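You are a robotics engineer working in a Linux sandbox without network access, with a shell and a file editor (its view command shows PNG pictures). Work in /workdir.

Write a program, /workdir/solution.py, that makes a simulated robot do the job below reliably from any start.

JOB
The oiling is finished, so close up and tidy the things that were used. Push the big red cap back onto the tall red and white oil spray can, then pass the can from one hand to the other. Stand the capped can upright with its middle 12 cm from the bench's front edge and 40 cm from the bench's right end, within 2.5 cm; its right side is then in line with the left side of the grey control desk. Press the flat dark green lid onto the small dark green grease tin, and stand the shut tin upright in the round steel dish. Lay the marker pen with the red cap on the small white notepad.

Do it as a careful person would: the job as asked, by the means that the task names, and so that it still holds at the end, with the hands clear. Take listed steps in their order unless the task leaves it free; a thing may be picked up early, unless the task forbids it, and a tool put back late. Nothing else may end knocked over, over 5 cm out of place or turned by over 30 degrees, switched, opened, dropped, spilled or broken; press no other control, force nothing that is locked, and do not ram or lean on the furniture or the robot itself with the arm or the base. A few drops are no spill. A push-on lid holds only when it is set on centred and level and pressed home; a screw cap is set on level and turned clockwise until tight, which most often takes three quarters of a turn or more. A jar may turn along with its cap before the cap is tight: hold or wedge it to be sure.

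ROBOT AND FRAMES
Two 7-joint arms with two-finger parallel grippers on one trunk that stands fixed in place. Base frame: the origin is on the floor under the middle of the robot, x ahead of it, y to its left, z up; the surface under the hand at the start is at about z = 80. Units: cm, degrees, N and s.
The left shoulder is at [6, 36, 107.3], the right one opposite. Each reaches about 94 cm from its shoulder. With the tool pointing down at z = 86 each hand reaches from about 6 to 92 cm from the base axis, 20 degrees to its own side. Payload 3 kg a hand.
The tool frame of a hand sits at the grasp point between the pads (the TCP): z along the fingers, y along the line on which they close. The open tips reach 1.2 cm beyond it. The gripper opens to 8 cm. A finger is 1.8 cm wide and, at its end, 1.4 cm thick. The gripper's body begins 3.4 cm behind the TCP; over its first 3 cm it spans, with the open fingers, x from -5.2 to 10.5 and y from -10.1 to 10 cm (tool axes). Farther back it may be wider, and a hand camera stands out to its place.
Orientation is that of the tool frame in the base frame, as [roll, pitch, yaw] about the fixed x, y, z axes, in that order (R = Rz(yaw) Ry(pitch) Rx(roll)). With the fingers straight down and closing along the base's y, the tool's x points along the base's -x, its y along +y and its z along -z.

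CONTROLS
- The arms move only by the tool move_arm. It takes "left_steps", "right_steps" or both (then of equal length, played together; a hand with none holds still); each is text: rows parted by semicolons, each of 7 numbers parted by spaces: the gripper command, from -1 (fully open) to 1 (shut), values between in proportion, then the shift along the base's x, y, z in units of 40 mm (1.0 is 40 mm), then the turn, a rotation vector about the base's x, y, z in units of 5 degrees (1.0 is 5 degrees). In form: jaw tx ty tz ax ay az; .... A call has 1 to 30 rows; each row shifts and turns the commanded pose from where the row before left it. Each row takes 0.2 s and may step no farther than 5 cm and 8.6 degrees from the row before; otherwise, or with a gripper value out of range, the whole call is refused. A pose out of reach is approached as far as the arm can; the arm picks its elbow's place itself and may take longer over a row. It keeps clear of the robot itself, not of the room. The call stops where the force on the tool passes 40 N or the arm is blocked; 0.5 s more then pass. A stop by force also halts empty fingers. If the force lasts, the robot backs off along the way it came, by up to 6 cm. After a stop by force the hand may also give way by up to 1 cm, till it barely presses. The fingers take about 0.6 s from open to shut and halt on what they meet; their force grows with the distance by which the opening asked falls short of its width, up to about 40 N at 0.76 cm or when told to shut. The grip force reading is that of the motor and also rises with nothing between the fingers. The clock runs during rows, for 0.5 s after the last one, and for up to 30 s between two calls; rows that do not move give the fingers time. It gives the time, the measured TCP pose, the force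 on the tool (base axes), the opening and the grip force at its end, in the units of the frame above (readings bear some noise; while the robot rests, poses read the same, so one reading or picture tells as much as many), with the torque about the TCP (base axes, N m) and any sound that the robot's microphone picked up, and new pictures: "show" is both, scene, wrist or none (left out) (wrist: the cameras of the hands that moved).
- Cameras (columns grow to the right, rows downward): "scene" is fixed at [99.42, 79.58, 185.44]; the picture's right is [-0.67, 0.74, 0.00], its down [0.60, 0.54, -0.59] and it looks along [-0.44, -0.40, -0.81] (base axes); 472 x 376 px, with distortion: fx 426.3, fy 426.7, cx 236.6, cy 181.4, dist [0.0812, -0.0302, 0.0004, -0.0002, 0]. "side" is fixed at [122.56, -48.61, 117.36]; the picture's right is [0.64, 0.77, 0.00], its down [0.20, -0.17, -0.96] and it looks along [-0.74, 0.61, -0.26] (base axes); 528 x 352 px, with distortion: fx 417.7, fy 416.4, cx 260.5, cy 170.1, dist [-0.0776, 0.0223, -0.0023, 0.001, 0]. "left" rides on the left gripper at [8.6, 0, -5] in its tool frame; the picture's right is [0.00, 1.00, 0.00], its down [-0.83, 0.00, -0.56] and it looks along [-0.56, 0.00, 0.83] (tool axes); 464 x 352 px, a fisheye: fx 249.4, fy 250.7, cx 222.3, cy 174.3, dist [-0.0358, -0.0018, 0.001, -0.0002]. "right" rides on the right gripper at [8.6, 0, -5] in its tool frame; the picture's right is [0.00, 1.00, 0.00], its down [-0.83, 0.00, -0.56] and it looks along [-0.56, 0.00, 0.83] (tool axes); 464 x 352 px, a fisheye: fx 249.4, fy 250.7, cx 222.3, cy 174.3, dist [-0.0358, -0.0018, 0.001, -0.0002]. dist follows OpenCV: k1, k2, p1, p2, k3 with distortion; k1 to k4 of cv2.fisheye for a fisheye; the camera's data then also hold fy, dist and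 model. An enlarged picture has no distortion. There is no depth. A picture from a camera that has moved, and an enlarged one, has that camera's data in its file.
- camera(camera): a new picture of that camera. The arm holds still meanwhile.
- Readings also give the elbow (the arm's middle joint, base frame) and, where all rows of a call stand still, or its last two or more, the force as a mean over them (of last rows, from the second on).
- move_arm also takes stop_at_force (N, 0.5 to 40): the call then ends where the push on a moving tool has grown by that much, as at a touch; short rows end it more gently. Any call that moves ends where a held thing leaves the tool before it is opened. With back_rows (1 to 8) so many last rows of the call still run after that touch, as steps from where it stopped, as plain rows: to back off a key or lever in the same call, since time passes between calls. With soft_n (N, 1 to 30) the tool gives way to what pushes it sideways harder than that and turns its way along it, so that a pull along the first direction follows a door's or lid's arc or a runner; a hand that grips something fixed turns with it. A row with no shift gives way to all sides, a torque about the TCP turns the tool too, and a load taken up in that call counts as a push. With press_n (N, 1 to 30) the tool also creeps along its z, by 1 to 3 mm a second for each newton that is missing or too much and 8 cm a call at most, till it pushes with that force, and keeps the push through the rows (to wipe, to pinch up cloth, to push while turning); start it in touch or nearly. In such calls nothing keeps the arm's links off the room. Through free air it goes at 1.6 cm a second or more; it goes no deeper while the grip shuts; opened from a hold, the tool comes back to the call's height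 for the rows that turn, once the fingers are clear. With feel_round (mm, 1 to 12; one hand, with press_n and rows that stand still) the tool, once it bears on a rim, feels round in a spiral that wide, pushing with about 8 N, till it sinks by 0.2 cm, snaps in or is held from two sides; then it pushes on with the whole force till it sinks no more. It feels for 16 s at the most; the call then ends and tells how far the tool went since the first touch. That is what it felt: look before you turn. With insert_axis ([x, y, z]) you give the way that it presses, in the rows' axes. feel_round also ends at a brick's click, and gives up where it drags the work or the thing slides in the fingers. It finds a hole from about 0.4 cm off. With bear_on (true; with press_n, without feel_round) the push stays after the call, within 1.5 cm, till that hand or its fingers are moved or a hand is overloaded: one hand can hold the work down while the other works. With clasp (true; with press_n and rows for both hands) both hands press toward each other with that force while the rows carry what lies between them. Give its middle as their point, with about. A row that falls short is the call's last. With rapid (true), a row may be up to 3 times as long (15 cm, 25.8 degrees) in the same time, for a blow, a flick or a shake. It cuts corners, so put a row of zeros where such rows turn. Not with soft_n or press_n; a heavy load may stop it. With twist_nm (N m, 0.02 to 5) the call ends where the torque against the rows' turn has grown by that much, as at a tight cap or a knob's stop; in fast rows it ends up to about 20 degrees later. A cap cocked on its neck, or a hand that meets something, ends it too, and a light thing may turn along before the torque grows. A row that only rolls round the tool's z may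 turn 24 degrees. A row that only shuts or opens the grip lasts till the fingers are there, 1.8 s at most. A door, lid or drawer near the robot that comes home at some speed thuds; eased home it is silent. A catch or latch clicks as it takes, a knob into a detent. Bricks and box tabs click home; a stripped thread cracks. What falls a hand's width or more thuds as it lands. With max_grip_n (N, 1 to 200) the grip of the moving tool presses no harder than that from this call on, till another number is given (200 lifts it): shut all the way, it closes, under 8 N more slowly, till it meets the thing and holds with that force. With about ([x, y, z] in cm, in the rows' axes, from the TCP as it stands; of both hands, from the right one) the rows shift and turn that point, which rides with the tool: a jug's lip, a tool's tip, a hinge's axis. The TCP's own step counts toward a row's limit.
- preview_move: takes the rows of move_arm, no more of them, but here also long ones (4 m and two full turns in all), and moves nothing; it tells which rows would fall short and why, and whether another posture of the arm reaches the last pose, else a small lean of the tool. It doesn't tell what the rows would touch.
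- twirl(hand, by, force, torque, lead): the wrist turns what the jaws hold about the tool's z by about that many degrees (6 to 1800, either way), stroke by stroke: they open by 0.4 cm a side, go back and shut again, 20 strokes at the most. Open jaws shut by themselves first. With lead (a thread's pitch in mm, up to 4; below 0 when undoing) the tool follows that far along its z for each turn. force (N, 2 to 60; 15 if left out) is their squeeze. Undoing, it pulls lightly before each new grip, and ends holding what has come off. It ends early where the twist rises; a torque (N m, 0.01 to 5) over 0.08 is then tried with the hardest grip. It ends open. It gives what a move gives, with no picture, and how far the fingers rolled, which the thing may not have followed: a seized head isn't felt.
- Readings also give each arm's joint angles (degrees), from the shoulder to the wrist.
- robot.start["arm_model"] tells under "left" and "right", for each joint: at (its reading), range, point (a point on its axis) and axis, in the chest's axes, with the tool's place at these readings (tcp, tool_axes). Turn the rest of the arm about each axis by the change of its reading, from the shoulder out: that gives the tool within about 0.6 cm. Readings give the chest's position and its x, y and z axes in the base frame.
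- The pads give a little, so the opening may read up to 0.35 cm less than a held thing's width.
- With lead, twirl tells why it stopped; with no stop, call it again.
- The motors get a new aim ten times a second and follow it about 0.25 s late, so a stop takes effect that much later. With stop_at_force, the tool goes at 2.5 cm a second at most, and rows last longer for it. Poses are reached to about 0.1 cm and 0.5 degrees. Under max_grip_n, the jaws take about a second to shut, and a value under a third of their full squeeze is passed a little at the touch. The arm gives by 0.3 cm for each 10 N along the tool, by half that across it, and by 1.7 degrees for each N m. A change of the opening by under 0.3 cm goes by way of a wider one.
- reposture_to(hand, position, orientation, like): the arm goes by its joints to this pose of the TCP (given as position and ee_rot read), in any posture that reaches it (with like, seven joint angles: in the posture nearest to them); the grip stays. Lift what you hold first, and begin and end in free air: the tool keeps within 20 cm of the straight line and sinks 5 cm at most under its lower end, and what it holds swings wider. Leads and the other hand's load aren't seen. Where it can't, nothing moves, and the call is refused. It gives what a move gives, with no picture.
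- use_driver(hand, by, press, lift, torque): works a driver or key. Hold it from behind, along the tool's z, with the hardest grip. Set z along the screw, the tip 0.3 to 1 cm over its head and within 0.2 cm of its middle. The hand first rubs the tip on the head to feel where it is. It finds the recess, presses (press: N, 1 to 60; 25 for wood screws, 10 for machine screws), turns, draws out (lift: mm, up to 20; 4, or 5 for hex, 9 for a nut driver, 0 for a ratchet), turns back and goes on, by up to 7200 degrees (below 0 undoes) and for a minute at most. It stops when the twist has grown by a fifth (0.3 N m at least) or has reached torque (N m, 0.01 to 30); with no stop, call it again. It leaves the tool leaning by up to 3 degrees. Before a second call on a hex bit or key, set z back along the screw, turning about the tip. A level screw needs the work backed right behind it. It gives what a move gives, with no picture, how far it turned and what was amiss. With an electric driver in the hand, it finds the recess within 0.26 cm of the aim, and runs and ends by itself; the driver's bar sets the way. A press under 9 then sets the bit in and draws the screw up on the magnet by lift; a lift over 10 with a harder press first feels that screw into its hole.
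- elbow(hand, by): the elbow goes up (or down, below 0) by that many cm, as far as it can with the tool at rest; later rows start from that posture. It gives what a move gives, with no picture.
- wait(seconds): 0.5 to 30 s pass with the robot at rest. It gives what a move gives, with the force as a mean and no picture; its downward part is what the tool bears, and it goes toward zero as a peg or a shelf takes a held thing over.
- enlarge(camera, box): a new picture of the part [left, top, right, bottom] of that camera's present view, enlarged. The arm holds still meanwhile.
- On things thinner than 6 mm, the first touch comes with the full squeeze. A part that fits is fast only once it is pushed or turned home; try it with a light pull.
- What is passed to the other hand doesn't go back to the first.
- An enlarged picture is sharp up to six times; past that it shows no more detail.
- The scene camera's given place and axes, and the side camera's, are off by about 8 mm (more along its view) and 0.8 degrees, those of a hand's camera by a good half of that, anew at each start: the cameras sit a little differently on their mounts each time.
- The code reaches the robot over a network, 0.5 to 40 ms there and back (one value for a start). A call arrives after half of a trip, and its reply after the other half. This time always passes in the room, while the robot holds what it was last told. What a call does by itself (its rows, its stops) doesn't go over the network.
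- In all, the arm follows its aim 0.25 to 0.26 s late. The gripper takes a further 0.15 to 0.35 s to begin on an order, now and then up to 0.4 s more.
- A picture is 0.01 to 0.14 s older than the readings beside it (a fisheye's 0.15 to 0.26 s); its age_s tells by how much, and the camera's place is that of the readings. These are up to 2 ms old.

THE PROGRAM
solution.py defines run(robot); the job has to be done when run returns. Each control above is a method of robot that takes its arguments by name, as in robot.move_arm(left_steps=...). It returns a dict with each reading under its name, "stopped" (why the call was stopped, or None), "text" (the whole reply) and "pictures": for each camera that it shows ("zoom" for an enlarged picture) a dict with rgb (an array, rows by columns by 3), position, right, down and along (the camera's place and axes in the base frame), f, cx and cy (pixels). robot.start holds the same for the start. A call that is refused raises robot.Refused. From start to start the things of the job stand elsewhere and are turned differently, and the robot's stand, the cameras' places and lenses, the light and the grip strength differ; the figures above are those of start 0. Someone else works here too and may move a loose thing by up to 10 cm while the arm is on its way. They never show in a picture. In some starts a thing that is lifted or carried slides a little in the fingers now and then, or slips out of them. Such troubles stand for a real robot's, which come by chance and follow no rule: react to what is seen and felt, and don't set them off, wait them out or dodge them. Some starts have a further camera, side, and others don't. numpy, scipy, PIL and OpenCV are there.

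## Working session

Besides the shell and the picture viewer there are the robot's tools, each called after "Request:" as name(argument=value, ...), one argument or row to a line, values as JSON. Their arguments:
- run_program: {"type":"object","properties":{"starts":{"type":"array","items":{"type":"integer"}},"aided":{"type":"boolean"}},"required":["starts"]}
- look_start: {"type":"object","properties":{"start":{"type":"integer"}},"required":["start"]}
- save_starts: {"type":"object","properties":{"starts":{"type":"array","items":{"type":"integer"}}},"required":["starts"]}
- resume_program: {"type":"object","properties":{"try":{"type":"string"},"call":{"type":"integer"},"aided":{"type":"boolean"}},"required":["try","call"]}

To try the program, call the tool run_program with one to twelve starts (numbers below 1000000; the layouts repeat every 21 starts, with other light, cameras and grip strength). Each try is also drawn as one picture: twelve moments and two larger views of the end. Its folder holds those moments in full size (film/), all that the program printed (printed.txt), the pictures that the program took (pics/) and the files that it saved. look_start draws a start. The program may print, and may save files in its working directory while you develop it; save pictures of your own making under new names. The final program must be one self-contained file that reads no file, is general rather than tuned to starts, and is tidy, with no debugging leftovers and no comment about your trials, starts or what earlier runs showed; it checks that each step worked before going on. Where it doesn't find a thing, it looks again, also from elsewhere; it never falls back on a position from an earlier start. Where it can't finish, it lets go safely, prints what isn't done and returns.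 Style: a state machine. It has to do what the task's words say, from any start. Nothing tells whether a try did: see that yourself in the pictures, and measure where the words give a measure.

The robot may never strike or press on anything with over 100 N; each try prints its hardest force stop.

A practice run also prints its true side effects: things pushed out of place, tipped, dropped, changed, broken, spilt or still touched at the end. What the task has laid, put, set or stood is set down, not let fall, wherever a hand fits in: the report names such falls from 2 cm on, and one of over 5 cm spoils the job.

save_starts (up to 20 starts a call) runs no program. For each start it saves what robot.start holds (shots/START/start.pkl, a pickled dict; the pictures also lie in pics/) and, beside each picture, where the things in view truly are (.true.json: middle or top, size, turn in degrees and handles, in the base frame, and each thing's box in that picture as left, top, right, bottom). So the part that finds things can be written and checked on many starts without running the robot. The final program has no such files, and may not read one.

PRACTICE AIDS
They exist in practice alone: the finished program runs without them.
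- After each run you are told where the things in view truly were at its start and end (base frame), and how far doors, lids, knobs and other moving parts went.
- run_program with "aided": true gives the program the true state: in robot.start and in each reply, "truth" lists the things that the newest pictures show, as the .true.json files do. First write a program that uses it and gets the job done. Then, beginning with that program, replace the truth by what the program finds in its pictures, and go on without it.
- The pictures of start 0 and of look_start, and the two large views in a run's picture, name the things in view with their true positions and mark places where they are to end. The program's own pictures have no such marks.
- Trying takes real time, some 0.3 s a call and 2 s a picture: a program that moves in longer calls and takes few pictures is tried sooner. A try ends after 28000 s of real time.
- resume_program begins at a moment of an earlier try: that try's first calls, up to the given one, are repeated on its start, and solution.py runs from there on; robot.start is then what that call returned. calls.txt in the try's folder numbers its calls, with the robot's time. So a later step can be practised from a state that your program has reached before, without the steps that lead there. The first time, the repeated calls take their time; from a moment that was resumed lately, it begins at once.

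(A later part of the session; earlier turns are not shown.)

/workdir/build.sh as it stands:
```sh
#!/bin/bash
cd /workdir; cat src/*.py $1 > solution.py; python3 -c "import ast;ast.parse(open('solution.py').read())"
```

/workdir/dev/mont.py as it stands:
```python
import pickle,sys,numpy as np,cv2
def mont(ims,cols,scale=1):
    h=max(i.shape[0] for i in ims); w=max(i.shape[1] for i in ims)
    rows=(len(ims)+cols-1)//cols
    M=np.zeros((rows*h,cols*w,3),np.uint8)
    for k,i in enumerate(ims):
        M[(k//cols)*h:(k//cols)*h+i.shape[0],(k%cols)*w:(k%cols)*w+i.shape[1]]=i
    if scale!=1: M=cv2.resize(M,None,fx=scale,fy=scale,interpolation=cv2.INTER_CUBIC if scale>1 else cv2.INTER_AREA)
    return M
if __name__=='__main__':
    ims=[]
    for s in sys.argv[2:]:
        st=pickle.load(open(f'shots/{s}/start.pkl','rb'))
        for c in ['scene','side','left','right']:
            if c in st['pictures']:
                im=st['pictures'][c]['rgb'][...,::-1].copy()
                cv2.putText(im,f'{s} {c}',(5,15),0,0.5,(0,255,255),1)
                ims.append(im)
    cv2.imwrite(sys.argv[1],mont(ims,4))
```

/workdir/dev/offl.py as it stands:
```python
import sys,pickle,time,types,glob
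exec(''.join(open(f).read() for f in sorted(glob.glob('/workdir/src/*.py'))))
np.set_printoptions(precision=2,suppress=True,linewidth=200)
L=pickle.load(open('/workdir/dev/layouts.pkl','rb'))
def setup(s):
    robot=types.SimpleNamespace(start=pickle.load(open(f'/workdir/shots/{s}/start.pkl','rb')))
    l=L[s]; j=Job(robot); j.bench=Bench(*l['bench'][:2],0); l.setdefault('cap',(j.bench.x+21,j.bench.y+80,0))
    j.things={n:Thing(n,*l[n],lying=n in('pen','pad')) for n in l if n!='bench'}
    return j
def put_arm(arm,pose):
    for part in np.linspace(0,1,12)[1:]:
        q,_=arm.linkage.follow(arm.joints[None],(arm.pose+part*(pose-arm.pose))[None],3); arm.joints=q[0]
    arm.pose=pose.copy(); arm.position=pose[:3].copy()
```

```bash
cd /workdir && cat src/h_job.py; cat dev/hook.py dev/inject.py; cat dev/tr.sh
```

```text
# ------------------------------------------------------------------ the job

LEEWAY = {"can": 1.5, "tin": 2.5, "pen": 2.5}


class Job(Workplace):
    """A state machine: each state is a method that returns the next one."""

    def __init__(self, robot):
        super().__init__(robot)
        self.passed = False
        self.patience = 14
        self.handy_at = dict.fromkeys(NAMES, NOWHERE)

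    def run(self):
        after_trouble = {self.draw_back: self.put_back, self.put_back: self.release, self.release: self.resume}
        state = self.survey
        while state:
            try:
                state = state()
            except (Setback, self.robot.Refused) as trouble:
                print(f"{state.__name__}: {trouble}")
                self.patience -= 4 if state == self.survey else 1
                state = after_trouble.get(state, self.draw_back)

    # ---- what is to be done

    def target(self, name):
        """The thing as it is to end."""
        if name == "can":
            return Thing("capped can", *self.bench.to_base(*CAN_PLACE))
        base = self.things[BASE_OF[name]]
        return self.things[name].at(base.xy, yaw=base.yaw, floor=base.floor + SEAT_OF[name])

    def is_placed(self, name):
        """Whether the thing is in its place, and still where a hand has set it down."""
        thing = self.things.get(name)
        return (thing is not None and not thing.toppled and thing.gap(self.set_at[name]) < 1.2
                and thing.gap(self.target(name).xy) < LEEWAY[name])

    def steps_left(self):
        steps = (("cap" not in self.loose, self.cap_can, "push the cap onto the can"),
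                 (self.passed, self.pass_can, "pass the can to the other hand"),
                 (self.passed and self.is_placed("can"), self.stand_can, "stand the can in its place"),
                 ("lid" not in self.loose, self.shut_tin, "press the lid onto the tin"),
                 ("lid" not in self.loose and self.is_placed("tin"), self.stow_tin, "stand the tin in the dish"),
                 (self.is_placed("pen"), self.lay_pen, "lay the pen on the notepad"))
        return [(state, words) for done, state, words in steps if not done]

    def plan(self, name, thing=None, solids=None):
        """The transfer that takes the thing to its target."""
        solids = solids or self.solids
        arms = {"cap": [self.left], "can": [self.right]}.get(name, self.arms)
        steepest = {"lid": 0, "cap": 8, "tin": 16}.get(name, 26)
        return plan_transfer(arms, thing or self.things[name], self.target(name), solids(name),
                             solids(name, BASE_OF.get(name)), steepest)

    def hemmed_in(self):
        """A thing still to be handled that has too little room where it is, with its rating; else None."""
        for name in ("cap", "tin", "lid", "pen"):
            if name not in self.loose or (name in LEEWAY and "lid" not in self.loose and self.is_placed(name)):
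                continue
            thing = self.things[name]
            if thing.gap(self.handy_at[name]) > 1.5 and not thing.perched:
                rating = self.prospect(name, thing)
                if rating < GOOD_RATING:
                    return name, rating
                self.handy_at[name] = thing.xy
        return None

    # ---- states

    def survey(self):
        if not self.bench:
            self.measure_bench()
        self.look_round()
        return self.decide

    def decide(self):
        steps = self.steps_left()
        if not steps:
            return self.review
        if any(thing.toppled for thing in self.things.values()):
            return self.turn_over
        return self.make_room if self.hemmed_in() else steps[0][0]

    def turn_over(self):
        """Turns a thing that has toppled: from upturned to lying, or from lying to upright."""
        name = next(name for name, thing in self.things.items() if thing.toppled)
        arms = [self.right] if name == "can" and self.passed else self.arms
        spots = self.free_spots(name, replace(self.things[name], lying=False))[:80:2]
        arm = self.pick(name, lambda: plan_turn(arms, self.things[name], spots, self.solids(name)))
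        thing = arm.load.thing
        _, before, after = plan_turned_place(arm, thing, arm.pose[4], spots, self.solids())
        self.travel(arm, before)
        arm.move(raised(after, TURN_HEIGHT))
        turned = thing.at(after, yaw=after[3] + 180, lying=thing.upturned, upturned=False, floor=BENCH + 0.8)
        arm.load = replace(arm.load, thing=turned, pose=after)
        self.lower(arm, BENCH)
        self.withdraw(arm)
        self.patience -= 1
        return self.resume

    def make_room(self):
        """Moves aside a thing that the can, standing in its place, or something else would hem in."""
        name, rating = self.hemmed_in()

        def plan(spot):
            return plan_transfer(self.arms, self.things[name], spot, self.solids(name), None, 26)

        best, least = None, rating + 0.3
        on_the_spot = plan(self.things[name]).rating
        for spot in self.free_spots(name, self.things[name]):
            rating = self.prospect(name, spot)
            if rating > least and plan(spot).rating > max(LEAST_RATING, on_the_spot - 0.5):
                best, least = spot, rating
                if rating > GOOD_RATING + 0.3:
                    break
        if best:
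            self.put(self.pick(name, lambda: plan(best)), best)
        self.handy_at[name] = self.things[name].xy
        return self.decide

    def cap_can(self):
        arm = self.pick("cap", lambda: self.plan("cap"))
        place = self.bring(arm, "cap")
        arm.move(raised(place, arm.load.play + 2.0))
        arm.creep(raised(place, -0.3), 0.35, 3.0)
        if not self.press_on(arm, (10, 20, 30), place[2]):
            raise Setback("the cap did not snap onto the can")
        self.join("cap", arm, "capped can")
        return self.decide

    def pass_can(self):
        left, right = self.arms
        target = self.target("can")
        self.pick("can", lambda: plan_transfer([left], self.things["can"], target, self.solids("can"), None, 0))
        _, grip = plan_side_grip(right, target.xy, self.solids())
        lift, back = left.load.play + CARRY_HEIGHT, np.r_[heading(grip[3]), 0, 0]
        self.travel(left, raised(left.load.pose_for(target, grip[3]), lift))
        right.opening = 8.0
        self.travel(right, raised(grip + 14 * back, lift + 4))
        right.move(raised(grip + 6 * back, lift))
        left.rest(4)
        if left.force[2] > -1.5:
            raise Setback("the can does not hang from its cap")
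        if right.feel(-6 * back[:3], 5.0):
            raise Setback("the right hand met something on its way to the can")
        self.close(right, "can", left.load.carried(left.pose))
        self.let_go(left, 8.0)
        self.passed = True
        left.move(raised(left.pose, 5.0))
        self.park(left)
        return self.stand_can

    def stand_can(self):
        arm = self.right
        if arm.load:
            self.lower(arm, BENCH)
            self.withdraw(arm)
        else:
            self.put(self.pick("can", lambda: self.plan("can")), self.target("can"))
        return self.decide

    def shut_tin(self):
        arm = self.pick("lid", lambda: self.plan("lid"))
        self.bring(arm, "lid")
        if not any(self.seat_lid(arm) for _ in range(3)):
            raise Setback("the lid did not snap onto the tin")
        self.join("lid", arm, "shut tin")
        return self.decide

    def stow_tin(self):
        return self.put_away("tin")

    def lay_pen(self):
        return self.put_away("pen")

    def review(self):
        """Looks whether all is as it should be."""
        self.look_round()
        if not self.steps_left():
            return self.finish
        self.patience -= 3
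        return self.decide if self.patience > 0 else self.give_up

    def finish(self):
        for arm in self.arms:
            self.park(arm)
        print("The job is done.")
        return None

    def draw_back(self):
        """After a setback, first the empty hands go clear."""
        for arm in self.arms:
            arm.halt()
            if not arm.load and arm.position[2] < BENCH + 21:
                arm.set_opening(min(8.0, max(arm.opening, arm.width + 1.2)))
                self.withdraw(arm)
        return self.put_back

    def put_back(self):
        for arm in self.arms:
            if arm.load and arm.pose[4] < 45:
                arm.move(raised(arm.pose, arm.load.play + 1.5))
                self.put(arm, self.things[arm.load.name])
        return self.release

    def release(self):
        """What could not be put back is lowered till it rests, right where it is."""
        for arm in self.arms:
            if arm.load:
                arm.halt()
                thing = arm.load.carried(arm.pose)
                arm.feel((BENCH - 0.5 - thing.floor) * UP, 3.0, pace=0.25)
                self.things[arm.load.name] = replace(thing, floor=BENCH)
                self.let_go(arm, opening_for(thing))
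                self.withdraw(arm)
        return self.resume

    def resume(self):
        return self.survey if self.patience > 0 else self.give_up

    def give_up(self):
        print("Not done: " + "; ".join(words for _, words in self.steps_left()))
        return None

    # ---- parts of states

    def prospect(self, name, thing):
        """How well the thing could be handled there, once the can stands in its place."""
        if name == "cap":
            return self.plan(name, thing).rating
        can = self.target("can")

        def solids(*without):
            return self.solids("can", "cap", *without) + [can.solid()]

        rating = self.plan(name, thing, solids).rating
        if not self.passed:
            rating = min(rating, plan_side_grip(self.right, can.xy, [thing.solid()])[0],
                         can.solid().distance(thing.footprint()).min() - 1.0)
        if thing.kind == "tin":
            lid = Thing("lid", thing.x, thing.y, floor=thing.floor + SEAT_OF["lid"])
            rating = min(rating, plan_transfer(self.arms, lid, lid, solids("tin", "lid"), None, 0).rating)
        return rating

    def free_spots(self, name, thing):
        """The thing at places where it is well apart from all else, the handiest first."""
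        can = self.target("can")
        solids = [replace(solid, hollow=False) for solid in self.solids(name)] + [can.solid()]
        spots = [thing.at(self.bench.to_base(depth, length), yaw=self.bench.yaw + yaw, floor=BENCH)
                 for depth in np.arange(5.0, 25.0, 3.0) for length in np.arange(8.0, 98.0, 3.0)
                 for yaw in ((0, 90) if thing.lying else (0,))]
        spots = [spot for spot in spots if self.bench.to_bench(spot.footprint())[0].min() > 2.5
                 and min(solid.distance(spot.footprint()).min() for solid in solids) > 3.0]
        if name != "can" and not self.passed:
            paths = bent_paths(self.things["can"].xy, can.xy, BENDS)
            ways = [paths[path_risks(paths, can, self.solids("can", "cap", "lid", name), self.bench).argmin()]]
            if name != "cap" and "cap" in self.things:
                ways.append(np.linspace(self.things["cap"].xy, self.things["can"].xy, 9))
            spots = [spot for spot in spots if min(map(spot.gap, np.vstack(ways))) > spot.size.radius + 5.0]

        def risk(start, goal, solids):
            return path_risks(bent_paths(start.xy, goal.xy, BENDS[::7]), thing, solids, self.bench).min()

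        later = self.solids(name, BASE_OF.get(name), "can", "cap") + [replace(can.solid(), border=7.0)] * (name != "can")
        return sorted(spots, key=lambda spot: 8 * risk(thing, spot, self.solids(name))
                      + 3 * risk(spot, self.target(name), later) + 4 * max(0.0, 18 - spot.gap(can.xy)))

    def bring(self, arm, name):
        """Carries the thing to just over its base; returns the pose that puts it there."""
        for _ in range(4):
            base = self.things[BASE_OF[name]]
            place = plan_place(arm, self.target(name), self.solids(BASE_OF[name]))
            self.travel(arm, at_height(place, arm.load.height_over(base.floor + base.height + 1.2)))
            if self.look_again(arm, BASE_OF[name]) < 1.0:
                return arm.load.pose_for(self.target(name), place[3])
        raise Setback(f"the {BASE_OF[name]} does not keep still")

    def put_away(self, name):
        arm = self.pick(name, lambda: self.plan(name))
        arm.move(at_height(self.bring(arm, name), arm.pose[2]))
        self.set_down(arm, self.target(name).floor)
        return self.decide

    def press_on(self, arm, forces, home):
        """Presses ever harder, for the hand to sink to home; tells whether it snapped on, else it draws back."""
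        touch = arm.pose
        for force in forces:
            arm.rest(8, press_n=force, insert_axis=[0, 0, -1])
            tilting = home + 0.35 < arm.position[2] < touch[2] - 0.15
            if arm.snapped or tilting:
                break
        if not arm.snapped:
            arm.move(raised(touch, 2.2))
            if arm.snapped:                     # at the last moment, so that its base has come along
                arm.feel(-3.5 * UP, 3.0, pace=0.25)
        return arm.snapped

    def seat_lid(self, arm):
        """Centres the lid over the tin by sight and presses it on; tells whether it snapped home."""
        tin = self.things["tin"]
        rim = tin.floor + tin.height
        place = arm.load.pose_for(replace(tin, floor=rim), arm.pose[3])
        arm.move(raised(place, 1.0))
        offset = find_lid_offset(self.picture(arm, CLOSE_BOX), arm.load.carried(arm.pose), tin)
        if offset is not None:
            place[:2] = arm.position[:2] + offset
        arm.creep(raised(place, -0.9), 0.16, 2.5)
        touch = arm.pose
        has_slid = touch[2] > place[2] + 0.2    # which misleads the eye
        if self.press_on(arm, () if has_slid else (6, 12, 18, 26), place[2] - 0.65):
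            return True
        arm.load = replace(arm.load, thing=replace(arm.load.carried(touch), floor=rim), pose=touch)
        self.look_again(arm, "tin")
        return False

    def join(self, name, arm, kind):
        """Lets go of the cap or lid that has become part of its base."""
        base = BASE_OF[name]
        self.things[base] = self.things[base].at(arm.load.carried(arm.pose).xy, kind=kind)
        self.loose.remove(name)
        del self.things[name]
        self.let_go(arm, opening_for(self.things[base], 1.6))
        self.rise(arm, base)

    def withdraw(self, arm):
        """Draws the open hand back along its fingers, then up."""
        back = np.r_[-arm.axes[:, 2], 0, 0]
        away = raised(arm.pose, 0.5) + 7 * back
        arm.move(away, pace=1.5)
        if arm.pose[4] > 45:
            arm.move(raised(away + 8 * back, 14))


def run(robot):
    Job(robot).run()


# ======================= development only =======================
import pickle,sys,traceback,time
TN={'penetrating oil can':'can','lid':'cap','grease tin':'tin','grease tin lid':'lid','marker pen':'pen','pad of test records':'pad','steel parts dish':'dish','front of the bench':'bench'}
LOG=[]; TRUTH={}; CALLS=[]
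def where():
    f=sys._getframe(2); names=[]
    while f and len(names)<6:
        if f.f_code.co_name not in('play','run','rest','picture','look','<lambda>','<genexpr>','put_away','<module>'): names.append(f.f_code.co_name)
        if f.f_code.co_name=='run': break
        f=f.f_back
    return '/'.join(names[::-1])
class Spy:
    def __init__(s,r): s.r=r; s.start=r.start; s.Refused=r.Refused; s.last=r.start; s.n=0; s.note(r.start); s.job=None
    def note(s,rep):
        s.seen={TN[t['name']]:t for t in rep.get('truth') or [] if t['name'] in TN}; TRUTH.update(s.seen)
    def move_arm(s,**k):
        rep=s.r.move_arm(**k); s.last=rep; s.n+=1
        h='left' if 'left_steps' in k else 'right'
        opt={a:b for a,b in k.items() if 'steps' not in a and a!='insert_axis'}
        CALLS.append('%d t%.1f %s %s n%d %s -> %s %s w%.2f F%s T%s j%s %s %s'%(s.n,rep['t'],where(),h[0],k[h+'_steps'].count(';')+1,opt or '',rep[h+'_position'],rep[h+'_ee_rot'],rep[h+'_gripper_width'],rep.get(h+'_mean force',rep[h+'_wrist_force']),rep[h+'_wrist_torque'],np.round(rep[h+'_joint angles']).astype(int).tolist(),str(rep['stopped'] or '').replace('the force on the tool changed by as much as was asked','touch').split('; the commanded')[0],{a:b for a,b in rep.items() if a not in s.start and 'mean' not in a and a not in('truth','stops so far') and 'joints allow' not in a and 'stopped in' not in a} or ''))
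        return rep
    def enlarge(s,**k):
        rep=s.r.enlarge(**k); s.note(rep); s.n+=1
        p=dict(rep['pictures']['zoom']); p['rgb']=cv2.imencode('.png',p['rgb'])[1]
        arm=getattr(s.job,k['camera']); held=arm.load and arm.load.carried(arm.pose)
        LOG.append(dict(n=s.n,tag=where(),cam=k['camera'],box=k['box'],pic=p,truth=s.seen,shift=arm.camera_shift,held=held and held.__dict__,things={n:t.__dict__ for n,t in s.job.things.items()},bench=s.job.bench and s.job.bench.__dict__,last={a:b for a,b in s.last.items() if a not in('pictures','truth','text')}))
        CALLS.append('%d pic %s %s'%(s.n,k['camera'],where()))
        if held and arm.load.name in s.seen:
            t=s.seen[arm.load.name]; d=np.array([*(np.array(t['centre'][:2])-held.xy),t['foot_top_z'][0]-held.floor])
            CALLS[-1]+=' held err %s tilt %s'%(d.round(2),t['tilt'])
            if 'lid'==arm.load.name and 'tin' in s.seen: CALLS[-1]+=' true off %s'%(np.array(s.seen['tin']['centre'])-t['centre'])[:2].round(2)
        return rep
def dump():
    pickle.dump(LOG,open('log.pkl','wb')); open('trace.txt','w').write('\n'.join(CALLS))
_flo=find_lid_offset
def find_lid_offset(*a):
    r=_flo(*a); CALLS.append(CALLS[-1].split()[0]+'   offset %s'%(None if r is None else r.round(2))); return r
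_pr=plan_route
def plan_route(arm,goal,*a):
    t=time.process_time(); r=_pr(arm,goal,*a)
    if arm.load: CALLS.append(CALLS[-1].split()[0]+'   route %s %.1fs '%(arm.load.name,time.process_time()-t)+' '.join('(%.0f %.0f h%.1f)'%(p[0],p[1],arm.load.carried(p).floor-80) for p in [arm.pose,*r]))
    return r
class DevJob(Job):
    def recognise(s,views,sought,find):
        missing=super().recognise(views,sought,find); out=[]
        for n in s.things:
            if n in TRUTH and not any(a.load and a.load.name==n for a in s.arms):
                t=TRUTH[n]; d=s.things[n].xy-t['centre'][:2]
                if n in sought or np.hypot(*d)>1: out.append('%s %s%s'%(n,d.round(2),(' tilt %s'%t['tilt'] if t['tilt']>8 else '')+(' LYING %.0f'%s.things[n].yaw if s.things[n].toppled and s.things[n].lying else '')+' UPTURNED'*s.things[n].upturned+' PERCHED'*s.things[n].perched))
                if np.hypot(*d)>1 and n in s.robot.seen: print('   off',s.robot.n,n,d.round(1),t['centre'],t['tilt'])
        CALLS.append('%d   seen %s missing %s'%(s.robot.n,', '.join(out),missing))
        return missing
    def draw_back(s):
        print('   at call',s.robot.n); return super().draw_back()
def run(robot):
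    try:
        spy=Spy(robot); j=spy.job=DevJob(spy); j.run()
        if j.bench and 'bench' in TRUTH: CALLS.append('999 bench err %s'%np.round([j.bench.x-TRUTH['bench']['top'][0]+14.2,j.bench.y-TRUTH['bench']['top'][1]+80,j.bench.yaw],2))
    finally: dump()

# ======================= fault injection (development only) =======================
import random
INJECT=dict(cap=(16,24),tin=(6,9))
TILT=dict(tin=5)
_mv=Spy.move_arm
def _move_arm(s,**k):
    if not hasattr(s,'due'):
        s.rnd=random.Random(time.time_ns()); s.due={n:s.rnd.randint(*r) for n,r in INJECT.items()}
    h='left' if 'left_steps' in k else 'right'; arm=getattr(s.job,h,None)
    if arm and arm.load and len(k)==1 and 'travel' in where() and arm.load.name in s.due and 'put_back' not in where():
        n=arm.load.name; rows=[r.split() for r in k[h+'_steps'].split(';')]
        if s.due[n]<len(rows) or len(rows)==1:
            i=min(s.due.pop(n),len(rows)); rows=(rows+[['1']+['0']*6]*3)[:i+3]; rows=[list(r) for r in rows]
            if TILT.get(n):
                sg=s.rnd.choice((-1,1)); rows=rows[:i]+[['1','0','0','0','%.2f'%(1.6*sg),'%.2f'%(s.rnd.uniform(-.3,.3)),'0'] for _ in range(TILT[n])]+[['1']+['0']*6 for _ in range(3)]; i+=TILT[n]
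            if i>23: _mv(s,**{h+'_steps':'; '.join(' '.join(r) for r in rows[:8])}); rows=rows[8:]; i-=8
            for r in rows[i:]: r[0]='%.3f'%max(-1,1-(arm.width+0.8)/4)
            rows+=[['1']+['0']*6]*4
            rep=dict(_mv(s,**{h+'_steps':'; '.join(' '.join(r) for r in rows)})); rep['stopped']='injected drop'
            print('   inject',n,'call',s.n,'at',rep[h+'_position'],'h %.1f'%(rep[h+'_position'][2]-arm.load.pose[2]))
            return rep
        s.due[n]-=len(rows)
    return _mv(s,**k)
Spy.move_arm=_move_arm
#!/bin/bash
# tr.sh run from to [width] [grep]
awk -v a=$2 -v b=$3 '$1>=a && $1<=b' /workdir/runs/$1/trace.txt | grep -E "${5:-.}" | sed -E 's/ j\[[^]]*\]//; s/ T\[[^]]*\]//; s/stopped in row ([0-9]+) \((left|right) hand\):/@\1/; s/.stop_at_force./saf/' | cut -c1-${4:-220}
```

```bash
cd /workdir && mkdir -p dev/old/src6 && cp src/*.py dev/old/src6/ && for d in runs/028*; do echo == $d; cat $d/printed.txt | cut -c1-160; done; ./build.sh dev/hook.py; cat dev/sim.py | head -80
```

```text
== runs/028_start1
   inject cap call 55 at [73.35, 25.77, 99.47] h 17.4
cap_can: the cap slipped out of the left hand
   at call 55
   inject tin call 185 at [74.07, -4.43, 93.66] h 8.9
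stow_tin: the tin slipped out of the right hand
   at call 185
survey: the right arm fell short of its aim: out of reach
   at call 193
survey: the right arm fell short of its aim: out of reach
   at call 198
survey: the right arm fell short of its aim: out of reach
   at call 203
Not done: stand the tin in the dish; lay the pen on the notepad
== runs/028_start12
   inject tin call 37 at [55.75, -2.45, 86.91] h 4.3
make_room: the tin slipped out of the left hand
   at call 37
   inject cap call 121 at [71.39, 32.52, 96.4] h 14.3
cap_can: the cap slipped out of the left hand
   at call 121
The job is done.
== runs/028_start16
make_room: the lid slipped out of the left hand
   at call 40
make_room: the lid slipped out of the left hand
   at call 71
make_room: the fingers missed the lid
   at call 103
make_room: the hand met something on its way to the lid
   at call 132
   inject cap call 183 at [77.14, 30.64, 103.84] h 21.7
cap_can: the cap slipped out of the left hand
   at call 183
shut_tin: the left hand met something on its way down
   at call 288
shut_tin: the left hand met something on its way down
   at call 313
shut_tin: the left hand met something on its way down
   at call 340
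shut_tin: the left hand met something on its way down
   at call 367
shut_tin: the left hand met something on its way down
   at call 393
   inject tin call 457 at [73.98, 11.41, 87.2] h 2.4
stow_tin: the tin slipped out of the left hand
   at call 457
draw_back: the left arm fell short of its aim: out of reach
lay_pen: the pen slipped out of the right hand
   at call 512
The job is done.
== runs/028_start18
   inject cap call 55 at [75.73, 34.22, 103.94] h 21.8
cap_can: the cap slipped out of the left hand
   at call 55
turn_over: no hand gets at the cap
   at call 71
turn_over: no hand gets at the cap
   at call 87
turn_over: no hand gets at the cap
   at call 103
turn_over: no hand gets at the cap
   at call 119
turn_over: no hand gets at the cap
   at call 135
turn_over: no hand gets at the cap
   at call 151
turn_over: no hand gets at the cap
   at call 167
turn_over: no hand gets at the cap
   at call 183
turn_over: no hand gets at the cap
   at call 199
turn_over: no hand gets at the cap
   at call 215
turn_over: no hand gets at the cap
   at call 231
turn_over: no hand gets at the cap
   at call 247
turn_over: no hand gets at the cap
   at call 263
Not done: push the cap onto the can; pass the can to the other hand; stand the can in its place; press the lid onto the tin; stand the tin in the dish; lay the 
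== runs/028_start3
   inject cap call 56 at [65.46, 26.28, 98.38] h 16.2
cap_can: the cap slipped out of the left hand
   at call 56
   inject tin call 223 at [67.22, 8.01, 87.04] h 2.3
stow_tin: the tin slipped out of the left hand
   at call 223
The job is done.
== runs/028_start7
   inject cap call 55 at [71.25, 26.63, 94.88] h 12.7
cap_can: the cap slipped out of the left hand
   at call 55
   inject tin call 185 at [74.61, 5.14, 87.13] h 2.4
stow_tin: the tin slipped out of the left hand
   at call 185
The job is done.
# offline walk through the job with ideal handling: prints the routes
exec(open('/workdir/dev/offl.py').read())
sys.path.insert(0,'/workdir/dev'); import lay
from mont import mont
from multiprocessing import Pool
COL=dict(can=(255,0,0),tin=(0,120,0),lid=(0,200,200),pen=(200,0,200),cap=(0,0,255))
def walk(s):
    j=setup(s); T=j.things; im,P=lay.canvas(L[s],str(s)); out=[]; t0=time.time()
    def carry(name,tr,target,base=None,over=None):
        arm=tr.arm; put_arm(arm,tr.pick); arm.load=Load(name,T[name],tr.pick,2*T[name].size.radius); arm.opening=0; arm.width=arm.load.width
        if name=='can':
            place=arm.load.pose_for(target,plan_side_grip(j.right,target.xy,j.solids())[1][3])
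        else: place=plan_place(arm,target,j.solids(base))
        lvl=T[base].floor+T[base].height+1.2 if base else BENCH+CARRY_HEIGHT
        R=[arm.pose,*plan_route(arm,at_height(place,arm.load.height_over(lvl)),j.solids(),j.bench)]
        H=[arm.load.carried(p).floor-80 for p in R]; h0=arm.load.play+.6; hi=0
        for a,b,h in zip(R,R[1:],H):
            cv2.line(im,P(*a[:2]),P(*b[:2]),COL[name],1 if h<h0+.5 else 3); hi+=np.linalg.norm((a-b)[:2])*(h>h0+.5)
        out.append('%s%s %.1f h%.0f/%.0f'%(name,arm.side[0],tr.rating,max(H),hi)+(' askew %d'%wrapped(place[3]-target.yaw,180) if name=='pen' else ''))
        T[name]=arm.load.carried(place) if name=='pen' else target; arm.load=None; put_arm(arm,arm.home); arm.width=8
    j.pick=lambda name,plan:(name,plan())
    j.put=lambda a,best:(carry(a[0],a[1],best),cv2.circle(im,P(*best.xy),9,COL[a[0]],1))
    for a in j.arms: put_arm(a,a.home)
    while j.hemmed_in(): j.make_room()
    out.append('|')
    carry('cap',j.plan('cap'),j.target('cap'),'can'); del T['cap']; j.loose.remove('cap'); T['can']=replace(T['can'],kind='capped can')
    carry('can',plan_transfer([j.left],T['can'],j.target('can'),j.solids('can'),None,0),j.target('can')); j.passed=True; j.set_at['can']=T['can'].xy
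    while j.hemmed_in(): j.make_room()
    carry('lid',j.plan('lid'),j.target('lid'),'tin'); del T['lid']; j.loose.remove('lid'); T['tin']=replace(T['tin'],kind='shut tin')
    carry('tin',j.plan('tin'),j.target('tin'),'dish'); carry('pen',j.plan('pen'),j.target('pen'),'pad')
    return im,'%2d '%s+' '.join(out)+' %.0fs'%(time.time()-t0)
if __name__=='__main__':
    R=Pool(4).map(walk,[int(a) for a in sys.argv[1:]] or range(21))
    print('\n'.join(r[1] for r in R)); cv2.imwrite('/workdir/dev/a.png',mont([r[0] for r in R],3))
```

Request:
run_program(
  starts=[0,1,2,3,5,7,12,16,18,19],
  aided=true,
)

```text
start 0: the program ran to its end; ended at 423 s after 245 calls; force stops 0; side effects: none; picture: runs/029_start0/film.png
truly, at the start (base frame, cm): penetrating oil can middle [66.2, 23.0, 88.1], turned -90.0 degrees; front of the bench top [58.2, 35.0, 80.0], turned -90.0 degrees; grease tin middle [68.1, 5.5, 82.5], turned 39.0 degrees; parts dish top [52.3, 11.7, 81.4], turned -176.0 degrees; marker pen middle [68.0, -21.0, 80.9], turned -90.0 degrees; pad of test records middle [55.6, -15.9, 80.4], turned 87.0 degrees; grease tin lid middle [67.0, -7.0, 80.5], turned -90.0 degrees; end cap middle [81.7, -15.6, 82.9], turned -90.0 degrees; end cap middle [81.5, -20.6, 82.9], turned -50.0 degrees; steel parts dish middle [52.3, 11.7, 82.1], turned -176.0 degrees; end cap middle [81.7, -25.6, 82.9], turned -10.0 degrees; finished cylinder middle [81.7, -15.6, 81.5], turned -90.0 degrees; tray of finished cylinders middle [79.2, -20.5, 80.6], turned -90.0 degrees; finished cylinder middle [81.5, -20.6, 81.5], turned -50.0 degrees; lid middle [65.0, 35.0, 82.3], turned -90.0 degrees; finished cylinder middle [81.7, -25.6, 81.5], turned -10.0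 degrees
truly, at the end (base frame, cm): penetrating oil can middle [56.1, -5.3, 88.1], turned 169.0 degrees; front of the bench top [58.2, 35.0, 80.0], turned -90.0 degrees; grease tin middle [51.9, 11.5, 83.9], turned 40.0 degrees; parts dish top [52.3, 11.7, 81.4], turned -176.0 degrees; marker pen middle [55.7, -16.1, 81.7], turned -93.0 degrees; pad of test records middle [55.6, -15.9, 80.4], turned 87.0 degrees; grease tin lid middle [51.9, 11.5, 86.2], turned -119.0 degrees
truly, parts that move: upper coils slides from 0 (shut) to 8 (open) mm: 0 at the start, 0 to 0 on the way, 0 at the end; spring feeder slide slides from 0 (shut) to 66 (open) mm: 0 at the start, 0 to 0 on the way, 0 at the end
cap_can: the cap slipped out of the left hand
   at call 60
The job is done.

start 1: the program ran to its end; ended at 391 s after 201 calls; force stops 0; side effects: none; picture: runs/029_start1/film.png
truly, at the start (base frame, cm): penetrating oil can middle [76.2, 18.0, 88.1], turned -90.0 degrees; front of the bench top [68.2, 30.0, 80.0], turned -90.0 degrees; grease tin middle [74.0, -4.4, 82.5], turned 156.0 degrees; parts dish top [63.3, 11.2, 81.4], turned -98.0 degrees; marker pen middle [78.0, -26.0, 80.9], turned -90.0 degrees; pad of test records middle [61.7, -21.4, 80.4], turned 86.0 degrees; grease tin lid middle [77.0, -12.0, 80.5], turned -90.0 degrees; steel parts dish middle [63.3, 11.2, 82.1], turned -98.0 degrees; lid middle [75.0, 30.0, 82.3], turned -90.0 degrees; tray of finished cylinders middle [89.2, -25.5, 80.6], turned -90.0 degrees; end cap middle [91.5, -25.6, 82.9], turned -50.0 degrees
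truly, at the end (base frame, cm): penetrating oil can middle [66.5, -10.1, 88.1], turned -150.0 degrees; front of the bench top [68.2, 30.0, 80.0], turned -90.0 degrees; grease tin middle [63.4, 11.1, 83.9], turned -128.0 degrees; parts dish top [63.3, 11.2, 81.4], turned -98.0 degrees; marker pen middle [61.4, -21.4, 81.7], turned -109.0 degrees; pad of test records middle [61.7, -21.4, 80.4], turned 86.0 degrees
truly, parts that move: upper coils slides from 0 (shut) to 8 (open) mm: 0 at the start, 0 to 0 on the way, 0 at the end; spring feeder slide slides from 0 (shut) to 66 (open) mm: 0 at the start, 0 to 0 on the way, 0 at the end
   off 32 tin [ 4.2 -3.6] [70.1, -1.0, 82.5] 0
   off 36 tin [ 4.2 -3.6] [70.1, -1.0, 82.5] 0
   off 48 tin [ 4.2 -3.6] [70.1, -1.0, 82.5] 0
   off 52 tin [ 4.2 -3.6] [70.1, -1.0, 82.5] 0
The job is done.

start 2: the program ran to its end; ended at 466 s after 261 calls; force stops 0; side effects: none; picture: runs/029_start2/film.png
truly, at the start (base frame, cm): penetrating oil can middle [74.3, 24.3, 88.1], turned -111.0 degrees; front of the bench top [63.2, 40.0, 80.0], turned -90.0 degrees; grease tin middle [73.7, 5.7, 82.5], turned -139.0 degrees; parts dish top [60.8, 14.9, 81.4], turned -178.0 degrees; marker pen middle [73.0, -16.0, 80.9], turned -90.0 degrees; pad of test records middle [64.1, -16.6, 80.4], turned -111.0 degrees; grease tin lid middle [72.0, -2.0, 80.5], turned -90.0 degrees; end cap middle [86.5, -15.6, 82.9], turned -50.0 degrees; end cap middle [86.7, -10.6, 82.9], turned -90.0 degrees; end cap middle [86.7, -20.6, 82.9], turned -10.0 degrees; tray of finished cylinders middle [84.2, -15.5, 80.6], turned -90.0 degrees; finished cylinder middle [86.5, -15.6, 81.5], turned -50.0 degrees; finished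 cylinder middle [86.7, -10.6, 81.5], turned -90.0 degrees; finished cylinder middle [86.7, -20.6, 81.5], turned -10.0 degrees; lid middle [70.0, 40.0, 82.3], turned -90.0 degrees; reject tray middle [84.2, -32.0, 80.6], turned -90.0 degrees
truly, at the end (base frame, cm): penetrating oil can middle [61.3, -0.1, 88.1], turned 169.0 degrees; front of the bench top [63.2, 40.0, 80.0], turned -90.0 degrees; grease tin middle [60.8, 14.9, 83.9], turned 157.0 degrees; parts dish top [60.8, 14.9, 81.4], turned -178.0 degrees; marker pen middle [64.1, -16.5, 81.7], turned -111.0 degrees; pad of test records middle [64.2, -16.6, 80.4], turned -111.0 degrees; grease tin lid middle [60.8, 14.9, 86.2], turned 131.0 degrees
truly, parts that move: spring feeder slide slides from 0 (shut) to 66 (open) mm: 0 at the start, 0 to 0 on the way, 0 at the end; cap pusher slides from 0 (shut) to 83 (open) mm: 0 at the start, 0 to 0 on the way, 0 at the end; upper coils slides from 0 (shut) to 8 (open) mm: 0 at the start, 0 to 0 on the way, 0 at the end
pass_can: the can slipped out of the left hand
   at call 93
stow_tin: the tin slipped out of the left hand
   at call 190
The job is done.

start 3: the program ran to its end; ended at 354 s after 215 calls; force stops 0; side effects: none; picture: runs/029_start3/film.png
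truly, at the start (base frame, cm): penetrating oil can middle [67.3, 18.7, 88.1], turned -61.0 degrees; front of the bench top [58.2, 30.0, 80.0], turned -90.0 degrees; grease tin middle [70.8, 0.7, 82.5], turned -21.0 degrees; parts dish top [51.0, 18.0, 81.4], turned 102.0 degrees; marker pen middle [67.4, -22.6, 80.9], turned -101.0 degrees; pad of test records middle [50.7, -24.7, 80.4], turned 28.0 degrees; grease tin lid middle [67.0, -12.0, 80.5], turned -90.0 degrees; lid middle [65.0, 30.0, 82.3], turned -90.0 degrees; steel parts dish middle [51.0, 18.0, 82.1], turned 102.0 degrees; tray of finished cylinders middle [79.2, -25.5, 80.6], turned -90.0 degrees; end cap middle [81.5, -25.6, 82.9], turned -50.0 degrees; end cap middle [81.7, -20.6, 82.9], turned -90.0 degrees; end cap middle [81.7, -30.6, 82.9], turned -10.0 degrees; finished cylinder middle [81.5, -25.6, 81.5], turned -50.0 degrees; finished cylinder middle [81.7, -20.6, 81.5], turned -90.0 degrees
truly, at the end (base frame, cm): penetrating oil can middle [55.8, -10.0, 88.1], turned -120.0 degrees; front of the bench top [58.2, 30.0, 80.0], turned -90.0 degrees; grease tin middle [50.8, 18.0, 83.9], turned -22.0 degrees; parts dish top [51.0, 18.0, 81.4], turned 102.0 degrees; marker pen middle [50.5, -24.8, 81.7], turned -152.0 degrees; pad of test records middle [50.7, -24.7, 80.4], turned 28.0 degrees; grease tin lid middle [50.8, 18.0, 86.2], turned -145.0 degrees; steel parts dish middle [51.0, 18.0, 82.1], turned 102.0 degrees; lid middle [55.8, -10.0, 95.3], turned -135.0 degrees
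truly, parts that move: spring feeder slide slides from 0 (shut) to 66 (open) mm: 0 at the start, 0 to 0 on the way, 0 at the end; upper coils slides from 0 (shut) to 8 (open) mm: 0 at the start, 0 to 0 on the way, 0 at the end
The job is done.

start 5: the program ran to its end; ended at 366 s after 201 calls; force stops 0; side effects: none; picture: runs/029_start5/film.png
truly, at the start (base frame, cm): penetrating oil can middle [72.3, 24.4, 88.1], turned 39.0 degrees; front of the bench top [63.2, 35.0, 80.0], turned -90.0 degrees; grease tin middle [75.8, 2.5, 82.5], turned -51.0 degrees; parts dish top [56.2, 11.7, 81.4], turned -10.0 degrees; marker pen middle [68.8, -20.5, 80.9], turned -96.0 degrees; pad of test records middle [56.1, -18.0, 80.4], turned -8.0 degrees; grease tin lid middle [72.0, -7.0, 80.5], turned -90.0 degrees; lid middle [70.0, 35.0, 82.3], turned -90.0 degrees; steel parts dish middle [56.2, 11.7, 82.1], turned -10.0 degrees; end cap middle [86.5, -20.6, 82.9], turned -50.0 degrees; tray of finished cylinders middle [84.2, -20.5, 80.6], turned -90.0 degrees; end cap middle [86.7, -15.7, 82.9], turned -90.0 degrees
truly, at the end (base frame, cm): penetrating oil can middle [61.6, -5.1, 88.1], turned -32.0 degrees; front of the bench top [63.2, 35.0, 80.0], turned -90.0 degrees; grease tin middle [55.9, 11.7, 83.9], turned -50.0 degrees; parts dish top [56.2, 11.7, 81.4], turned -10.0 degrees; marker pen middle [56.2, -18.3, 81.7], turned 22.0 degrees; pad of test records middle [56.1, -18.0, 80.4], turned -8.0 degrees; grease tin lid middle [55.9, 11.7, 86.2], turned -44.0 degrees
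truly, parts that move: spring feeder slide slides from 0 (shut) to 66 (open) mm: 0 at the start, 0 to 0 on the way, 0 at the end; upper coils slides from 0 (shut) to 8 (open) mm: 0 at the start, 0 to 0 on the way, 0 at the end
The job is done.

start 7: the program ran to its end; ended at 426 s after 242 calls; force stops 0; side effects: none; picture: runs/029_start7/film.png
truly, at the start (base frame, cm): penetrating oil can middle [76.0, 20.3, 88.1], turned -167.0 degrees; front of the bench top [63.2, 35.0, 80.0], turned -90.0 degrees; grease tin middle [75.8, 3.9, 82.5], turned -118.0 degrees; parts dish top [59.1, 14.4, 81.4], turned 123.0 degrees; marker pen middle [73.5, -20.4, 80.9], turned 80.0 degrees; pad of test records middle [56.1, -20.3, 80.4], turned 30.0 degrees; lid middle [70.0, 35.0, 82.3], turned -90.0 degrees; steel parts dish middle [59.1, 14.4, 82.1], turned 123.0 degrees; grease tin lid middle [72.0, -7.0, 80.5], turned -90.0 degrees
truly, at the end (base frame, cm): penetrating oil can middle [61.3, -4.8, 88.1], turned 137.0 degrees; front of the bench top [63.2, 35.0, 80.0], turned -90.0 degrees; grease tin middle [58.8, 14.4, 83.9], turned -118.0 degrees; parts dish top [59.1, 14.4, 81.4], turned 123.0 degrees; marker pen middle [56.2, -20.5, 81.7], turned 30.0 degrees; pad of test records middle [56.1, -20.3, 80.4], turned 30.0 degrees; grease tin lid middle [58.8, 14.4, 86.2], turned 133.0 degrees
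truly, parts that move: spring feeder slide slides from 0 (shut) to 66 (open) mm: 0 at the start, 0 to 0 on the way, 0 at the end; upper coils slides from 0 (shut) to 8 (open) mm: 0 at the start, 0 to 0 on the way, 0 at the end
make_room: the lid slipped out of the left hand
   at call 41
pass_can: the can slipped out of the left hand
   at call 109
The job is done.

start 12: the program ran to its end; ended at 410 s after 216 calls; force stops 0; side effects: none; picture: runs/029_start12/film.png
truly, at the start (base frame, cm): penetrating oil can middle [75.7, 25.4, 88.1], turned 79.0 degrees; front of the bench top [63.2, 40.0, 80.0], turned -90.0 degrees; grease tin middle [52.7, 0.8, 82.5], turned 6.0 degrees; parts dish top [56.2, 21.3, 81.4], turned -32.0 degrees; marker pen middle [70.0, -6.9, 80.9], turned -178.0 degrees; pad of test records middle [55.9, -13.1, 80.4], turned -77.0 degrees; steel parts dish middle [56.2, 21.3, 82.1], turned -32.0 degrees; grease tin lid middle [72.0, -2.0, 80.5], turned -90.0 degrees; lid middle [70.0, 40.0, 82.3], turned -90.0 degrees
truly, at the end (base frame, cm): penetrating oil can middle [61.3, 0.4, 88.1], turned 41.0 degrees; front of the bench top [63.2, 40.0, 80.0], turned -90.0 degrees; grease tin middle [56.1, 21.3, 83.9], turned 66.0 degrees; parts dish top [56.2, 21.3, 81.4], turned -32.0 degrees; marker pen middle [56.1, -13.2, 81.7], turned 103.0 degrees; pad of test records middle [55.9, -13.1, 80.4], turned -77.0 degrees; grease tin lid middle [56.1, 21.3, 86.2], turned 73.0 degrees; steel parts dish middle [56.2, 21.3, 82.1], turned -32.0 degrees
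truly, parts that move: upper coils slides from 0 (shut) to 8 (open) mm: 0 at the start, 0 to 0 on the way, 0 at the end; spring feeder slide slides from 0 (shut) to 66 (open) mm: 0 at the start, 0 to 0 on the way, 0 at the end
The job is done.

start 16: the program ran to its end; ended at 470 s after 248 calls; force stops 0; side effects: none; picture: runs/029_start16/film.png
truly, at the start (base frame, cm): penetrating oil can middle [80.2, 23.7, 88.1], turned 51.0 degrees; front of the bench top [68.2, 35.0, 80.0], turned -90.0 degrees; grease tin middle [75.4, 11.2, 82.5], turned -123.0 degrees; parts dish top [62.5, 15.3, 81.4], turned -5.0 degrees; marker pen middle [78.0, -21.0, 80.9], turned -90.0 degrees; pad of test records middle [68.7, -20.8, 80.4], turned -173.0 degrees; grease tin lid middle [77.0, -7.0, 80.5], turned -90.0 degrees; steel parts dish middle [62.5, 15.3, 82.1], turned -5.0 degrees; end cap middle [91.7, -15.7, 82.9], turned -90.0 degrees; end cap middle [91.5, -20.6, 82.9], turned -50.0 degrees; tray of finished cylinders middle [89.2, -20.5, 80.6], turned -90.0 degrees; end cap middle [91.7, -25.7, 82.9], turned -10.0 degrees; finished cylinder middle [91.7, -15.7, 81.5], turned -90.0 degrees; finished cylinder middle [91.5, -20.6, 81.5], turned -50.0 degrees
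truly, at the end (base frame, cm): penetrating oil can middle [66.4, -5.1, 88.1], turned -48.0 degrees; front of the bench top [68.2, 35.0, 80.0], turned -90.0 degrees; grease tin middle [62.5, 15.4, 83.9], turned -122.0 degrees; parts dish top [62.5, 15.3, 81.4], turned -5.0 degrees; marker pen middle [68.5, -20.7, 81.7], turned -172.0 degrees; pad of test records middle [68.7, -20.8, 80.4], turned -173.0 degrees; grease tin lid middle [62.5, 15.4, 86.2], turned -1.0 degrees
truly, parts that move: upper coils slides from 0 (shut) to 8 (open) mm: 0 at the start, 0 to 0 on the way, 0 at the end; spring feeder slide slides from 0 (shut) to 66 (open) mm: 0 at the start, 0 to 0 on the way, 0 at the end
make_room: the lid slipped out of the right hand
   at call 39
The job is done.

start 18: the program ran to its end; ended at 394 s after 209 calls; force stops 0; side effects: none; picture: runs/029_start18/film.png
truly, at the start (base frame, cm): penetrating oil can middle [80.9, 28.7, 88.1], turned 111.0 degrees; front of the bench top [68.2, 40.0, 80.0], turned -90.0 degrees; grease tin middle [79.1, 9.6, 82.5], turned 180.0 degrees; parts dish top [60.0, 21.5, 81.4], turned 99.0 degrees; marker pen middle [76.8, -16.1, 80.9], turned -129.0 degrees; pad of test records middle [66.2, -15.0, 80.4], turned -90.0 degrees; steel parts dish middle [60.0, 21.5, 82.1], turned 99.0 degrees; grease tin lid middle [77.0, -2.0, 80.5], turned -90.0 degrees; lid middle [75.0, 40.0, 82.3], turned -90.0 degrees; end cap middle [91.5, -15.6, 82.9], turned -50.0 degrees; end cap middle [91.7, -10.7, 82.9], turned -90.0 degrees; tray of finished cylinders middle [89.2, -15.5, 80.6], turned -90.0 degrees; end cap middle [91.7, -20.7, 82.9], turned -10.0 degrees
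truly, at the end (base frame, cm): penetrating oil can middle [66.4, 0.2, 88.1], turned 11.0 degrees; front of the bench top [68.2, 40.0, 80.0], turned -90.0 degrees; grease tin middle [60.0, 21.5, 83.9], turned 179.0 degrees; parts dish top [60.0, 21.5, 81.4], turned 99.0 degrees; marker pen middle [65.9, -15.3, 81.7], turned -90.0 degrees; pad of test records middle [66.2, -15.0, 80.4], turned -90.0 degrees; grease tin lid middle [60.0, 21.5, 86.2], turned 30.0 degrees; steel parts dish middle [60.0, 21.5, 82.1], turned 99.0 degrees
truly, parts that move: upper coils slides from 0 (shut) to 8 (open) mm: 0 at the start, 0 to 0 on the way, 0 at the end; spring feeder slide slides from 0 (shut) to 66 (open) mm: 0 at the start, 0 to 0 on the way, 0 at the end
The job is done.

start 19: the program ran to its end; ended at 354 s after 196 calls; force stops 0; side effects: none; picture: runs/029_start19/film.png
truly, at the start (base frame, cm): penetrating oil can middle [71.0, 19.7, 88.1], turned -75.0 degrees; front of the bench top [58.2, 30.0, 80.0], turned -90.0 degrees; grease tin middle [54.1, -0.1, 82.5], turned 68.0 degrees; parts dish top [52.4, 28.8, 81.4], turned 1.0 degrees; marker pen middle [64.1, -25.7, 80.9], turned 71.0 degrees; pad of test records middle [51.1, -23.7, 80.4], turned 36.0 degrees; grease tin lid middle [67.0, -12.0, 80.5], turned -90.0 degrees; end cap middle [81.7, -20.7, 82.9], turned -90.0 degrees; end cap middle [81.5, -25.6, 82.9], turned -50.0 degrees; finished cylinder middle [81.7, -20.7, 81.5], turned -90.0 degrees; end cap middle [81.7, -30.7, 82.9], turned -10.0 degrees; tray of finished cylinders middle [79.2, -25.5, 80.6], turned -90.0 degrees; finished cylinder middle [81.5, -25.6, 81.5], turned -50.0 degrees; finished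 cylinder middle [81.7, -30.7, 81.5], turned -10.0 degrees; lid middle [65.0, 30.0, 82.3], turned -90.0 degrees; steel parts dish middle [52.4, 28.8, 82.1], turned 1.0 degrees
truly, at the end (base frame, cm): penetrating oil can middle [55.9, -9.9, 88.1], turned -146.0 degrees; front of the bench top [58.2, 30.0, 80.0], turned -90.0 degrees; grease tin middle [52.5, 28.8, 83.9], turned 112.0 degrees; parts dish top [52.4, 28.8, 81.4], turned 1.0 degrees; marker pen middle [51.0, -23.9, 81.7], turned 36.0 degrees; pad of test records middle [51.1, -23.7, 80.4], turned 36.0 degrees; grease tin lid middle [52.5, 28.8, 86.2], turned -121.0 degrees; steel parts dish middle [52.4, 28.8, 82.1], turned 1.0 degrees; lid middle [55.9, -9.9, 95.3], turned 5.0 degrees
truly, parts that move: spring feeder slide slides from 0 (shut) to 66 (open) mm: 0 at the start, 0 to 0 on the way, 0 at the end; cap pusher slides from 0 (shut) to 83 (open) mm: 0 at the start, 0 to 0 on the way, 0 at the end; upper coils slides from 0 (shut) to 8 (open) mm: 0 at the start, 0 to 0 on the way, 0 at the end
The job is done.
```

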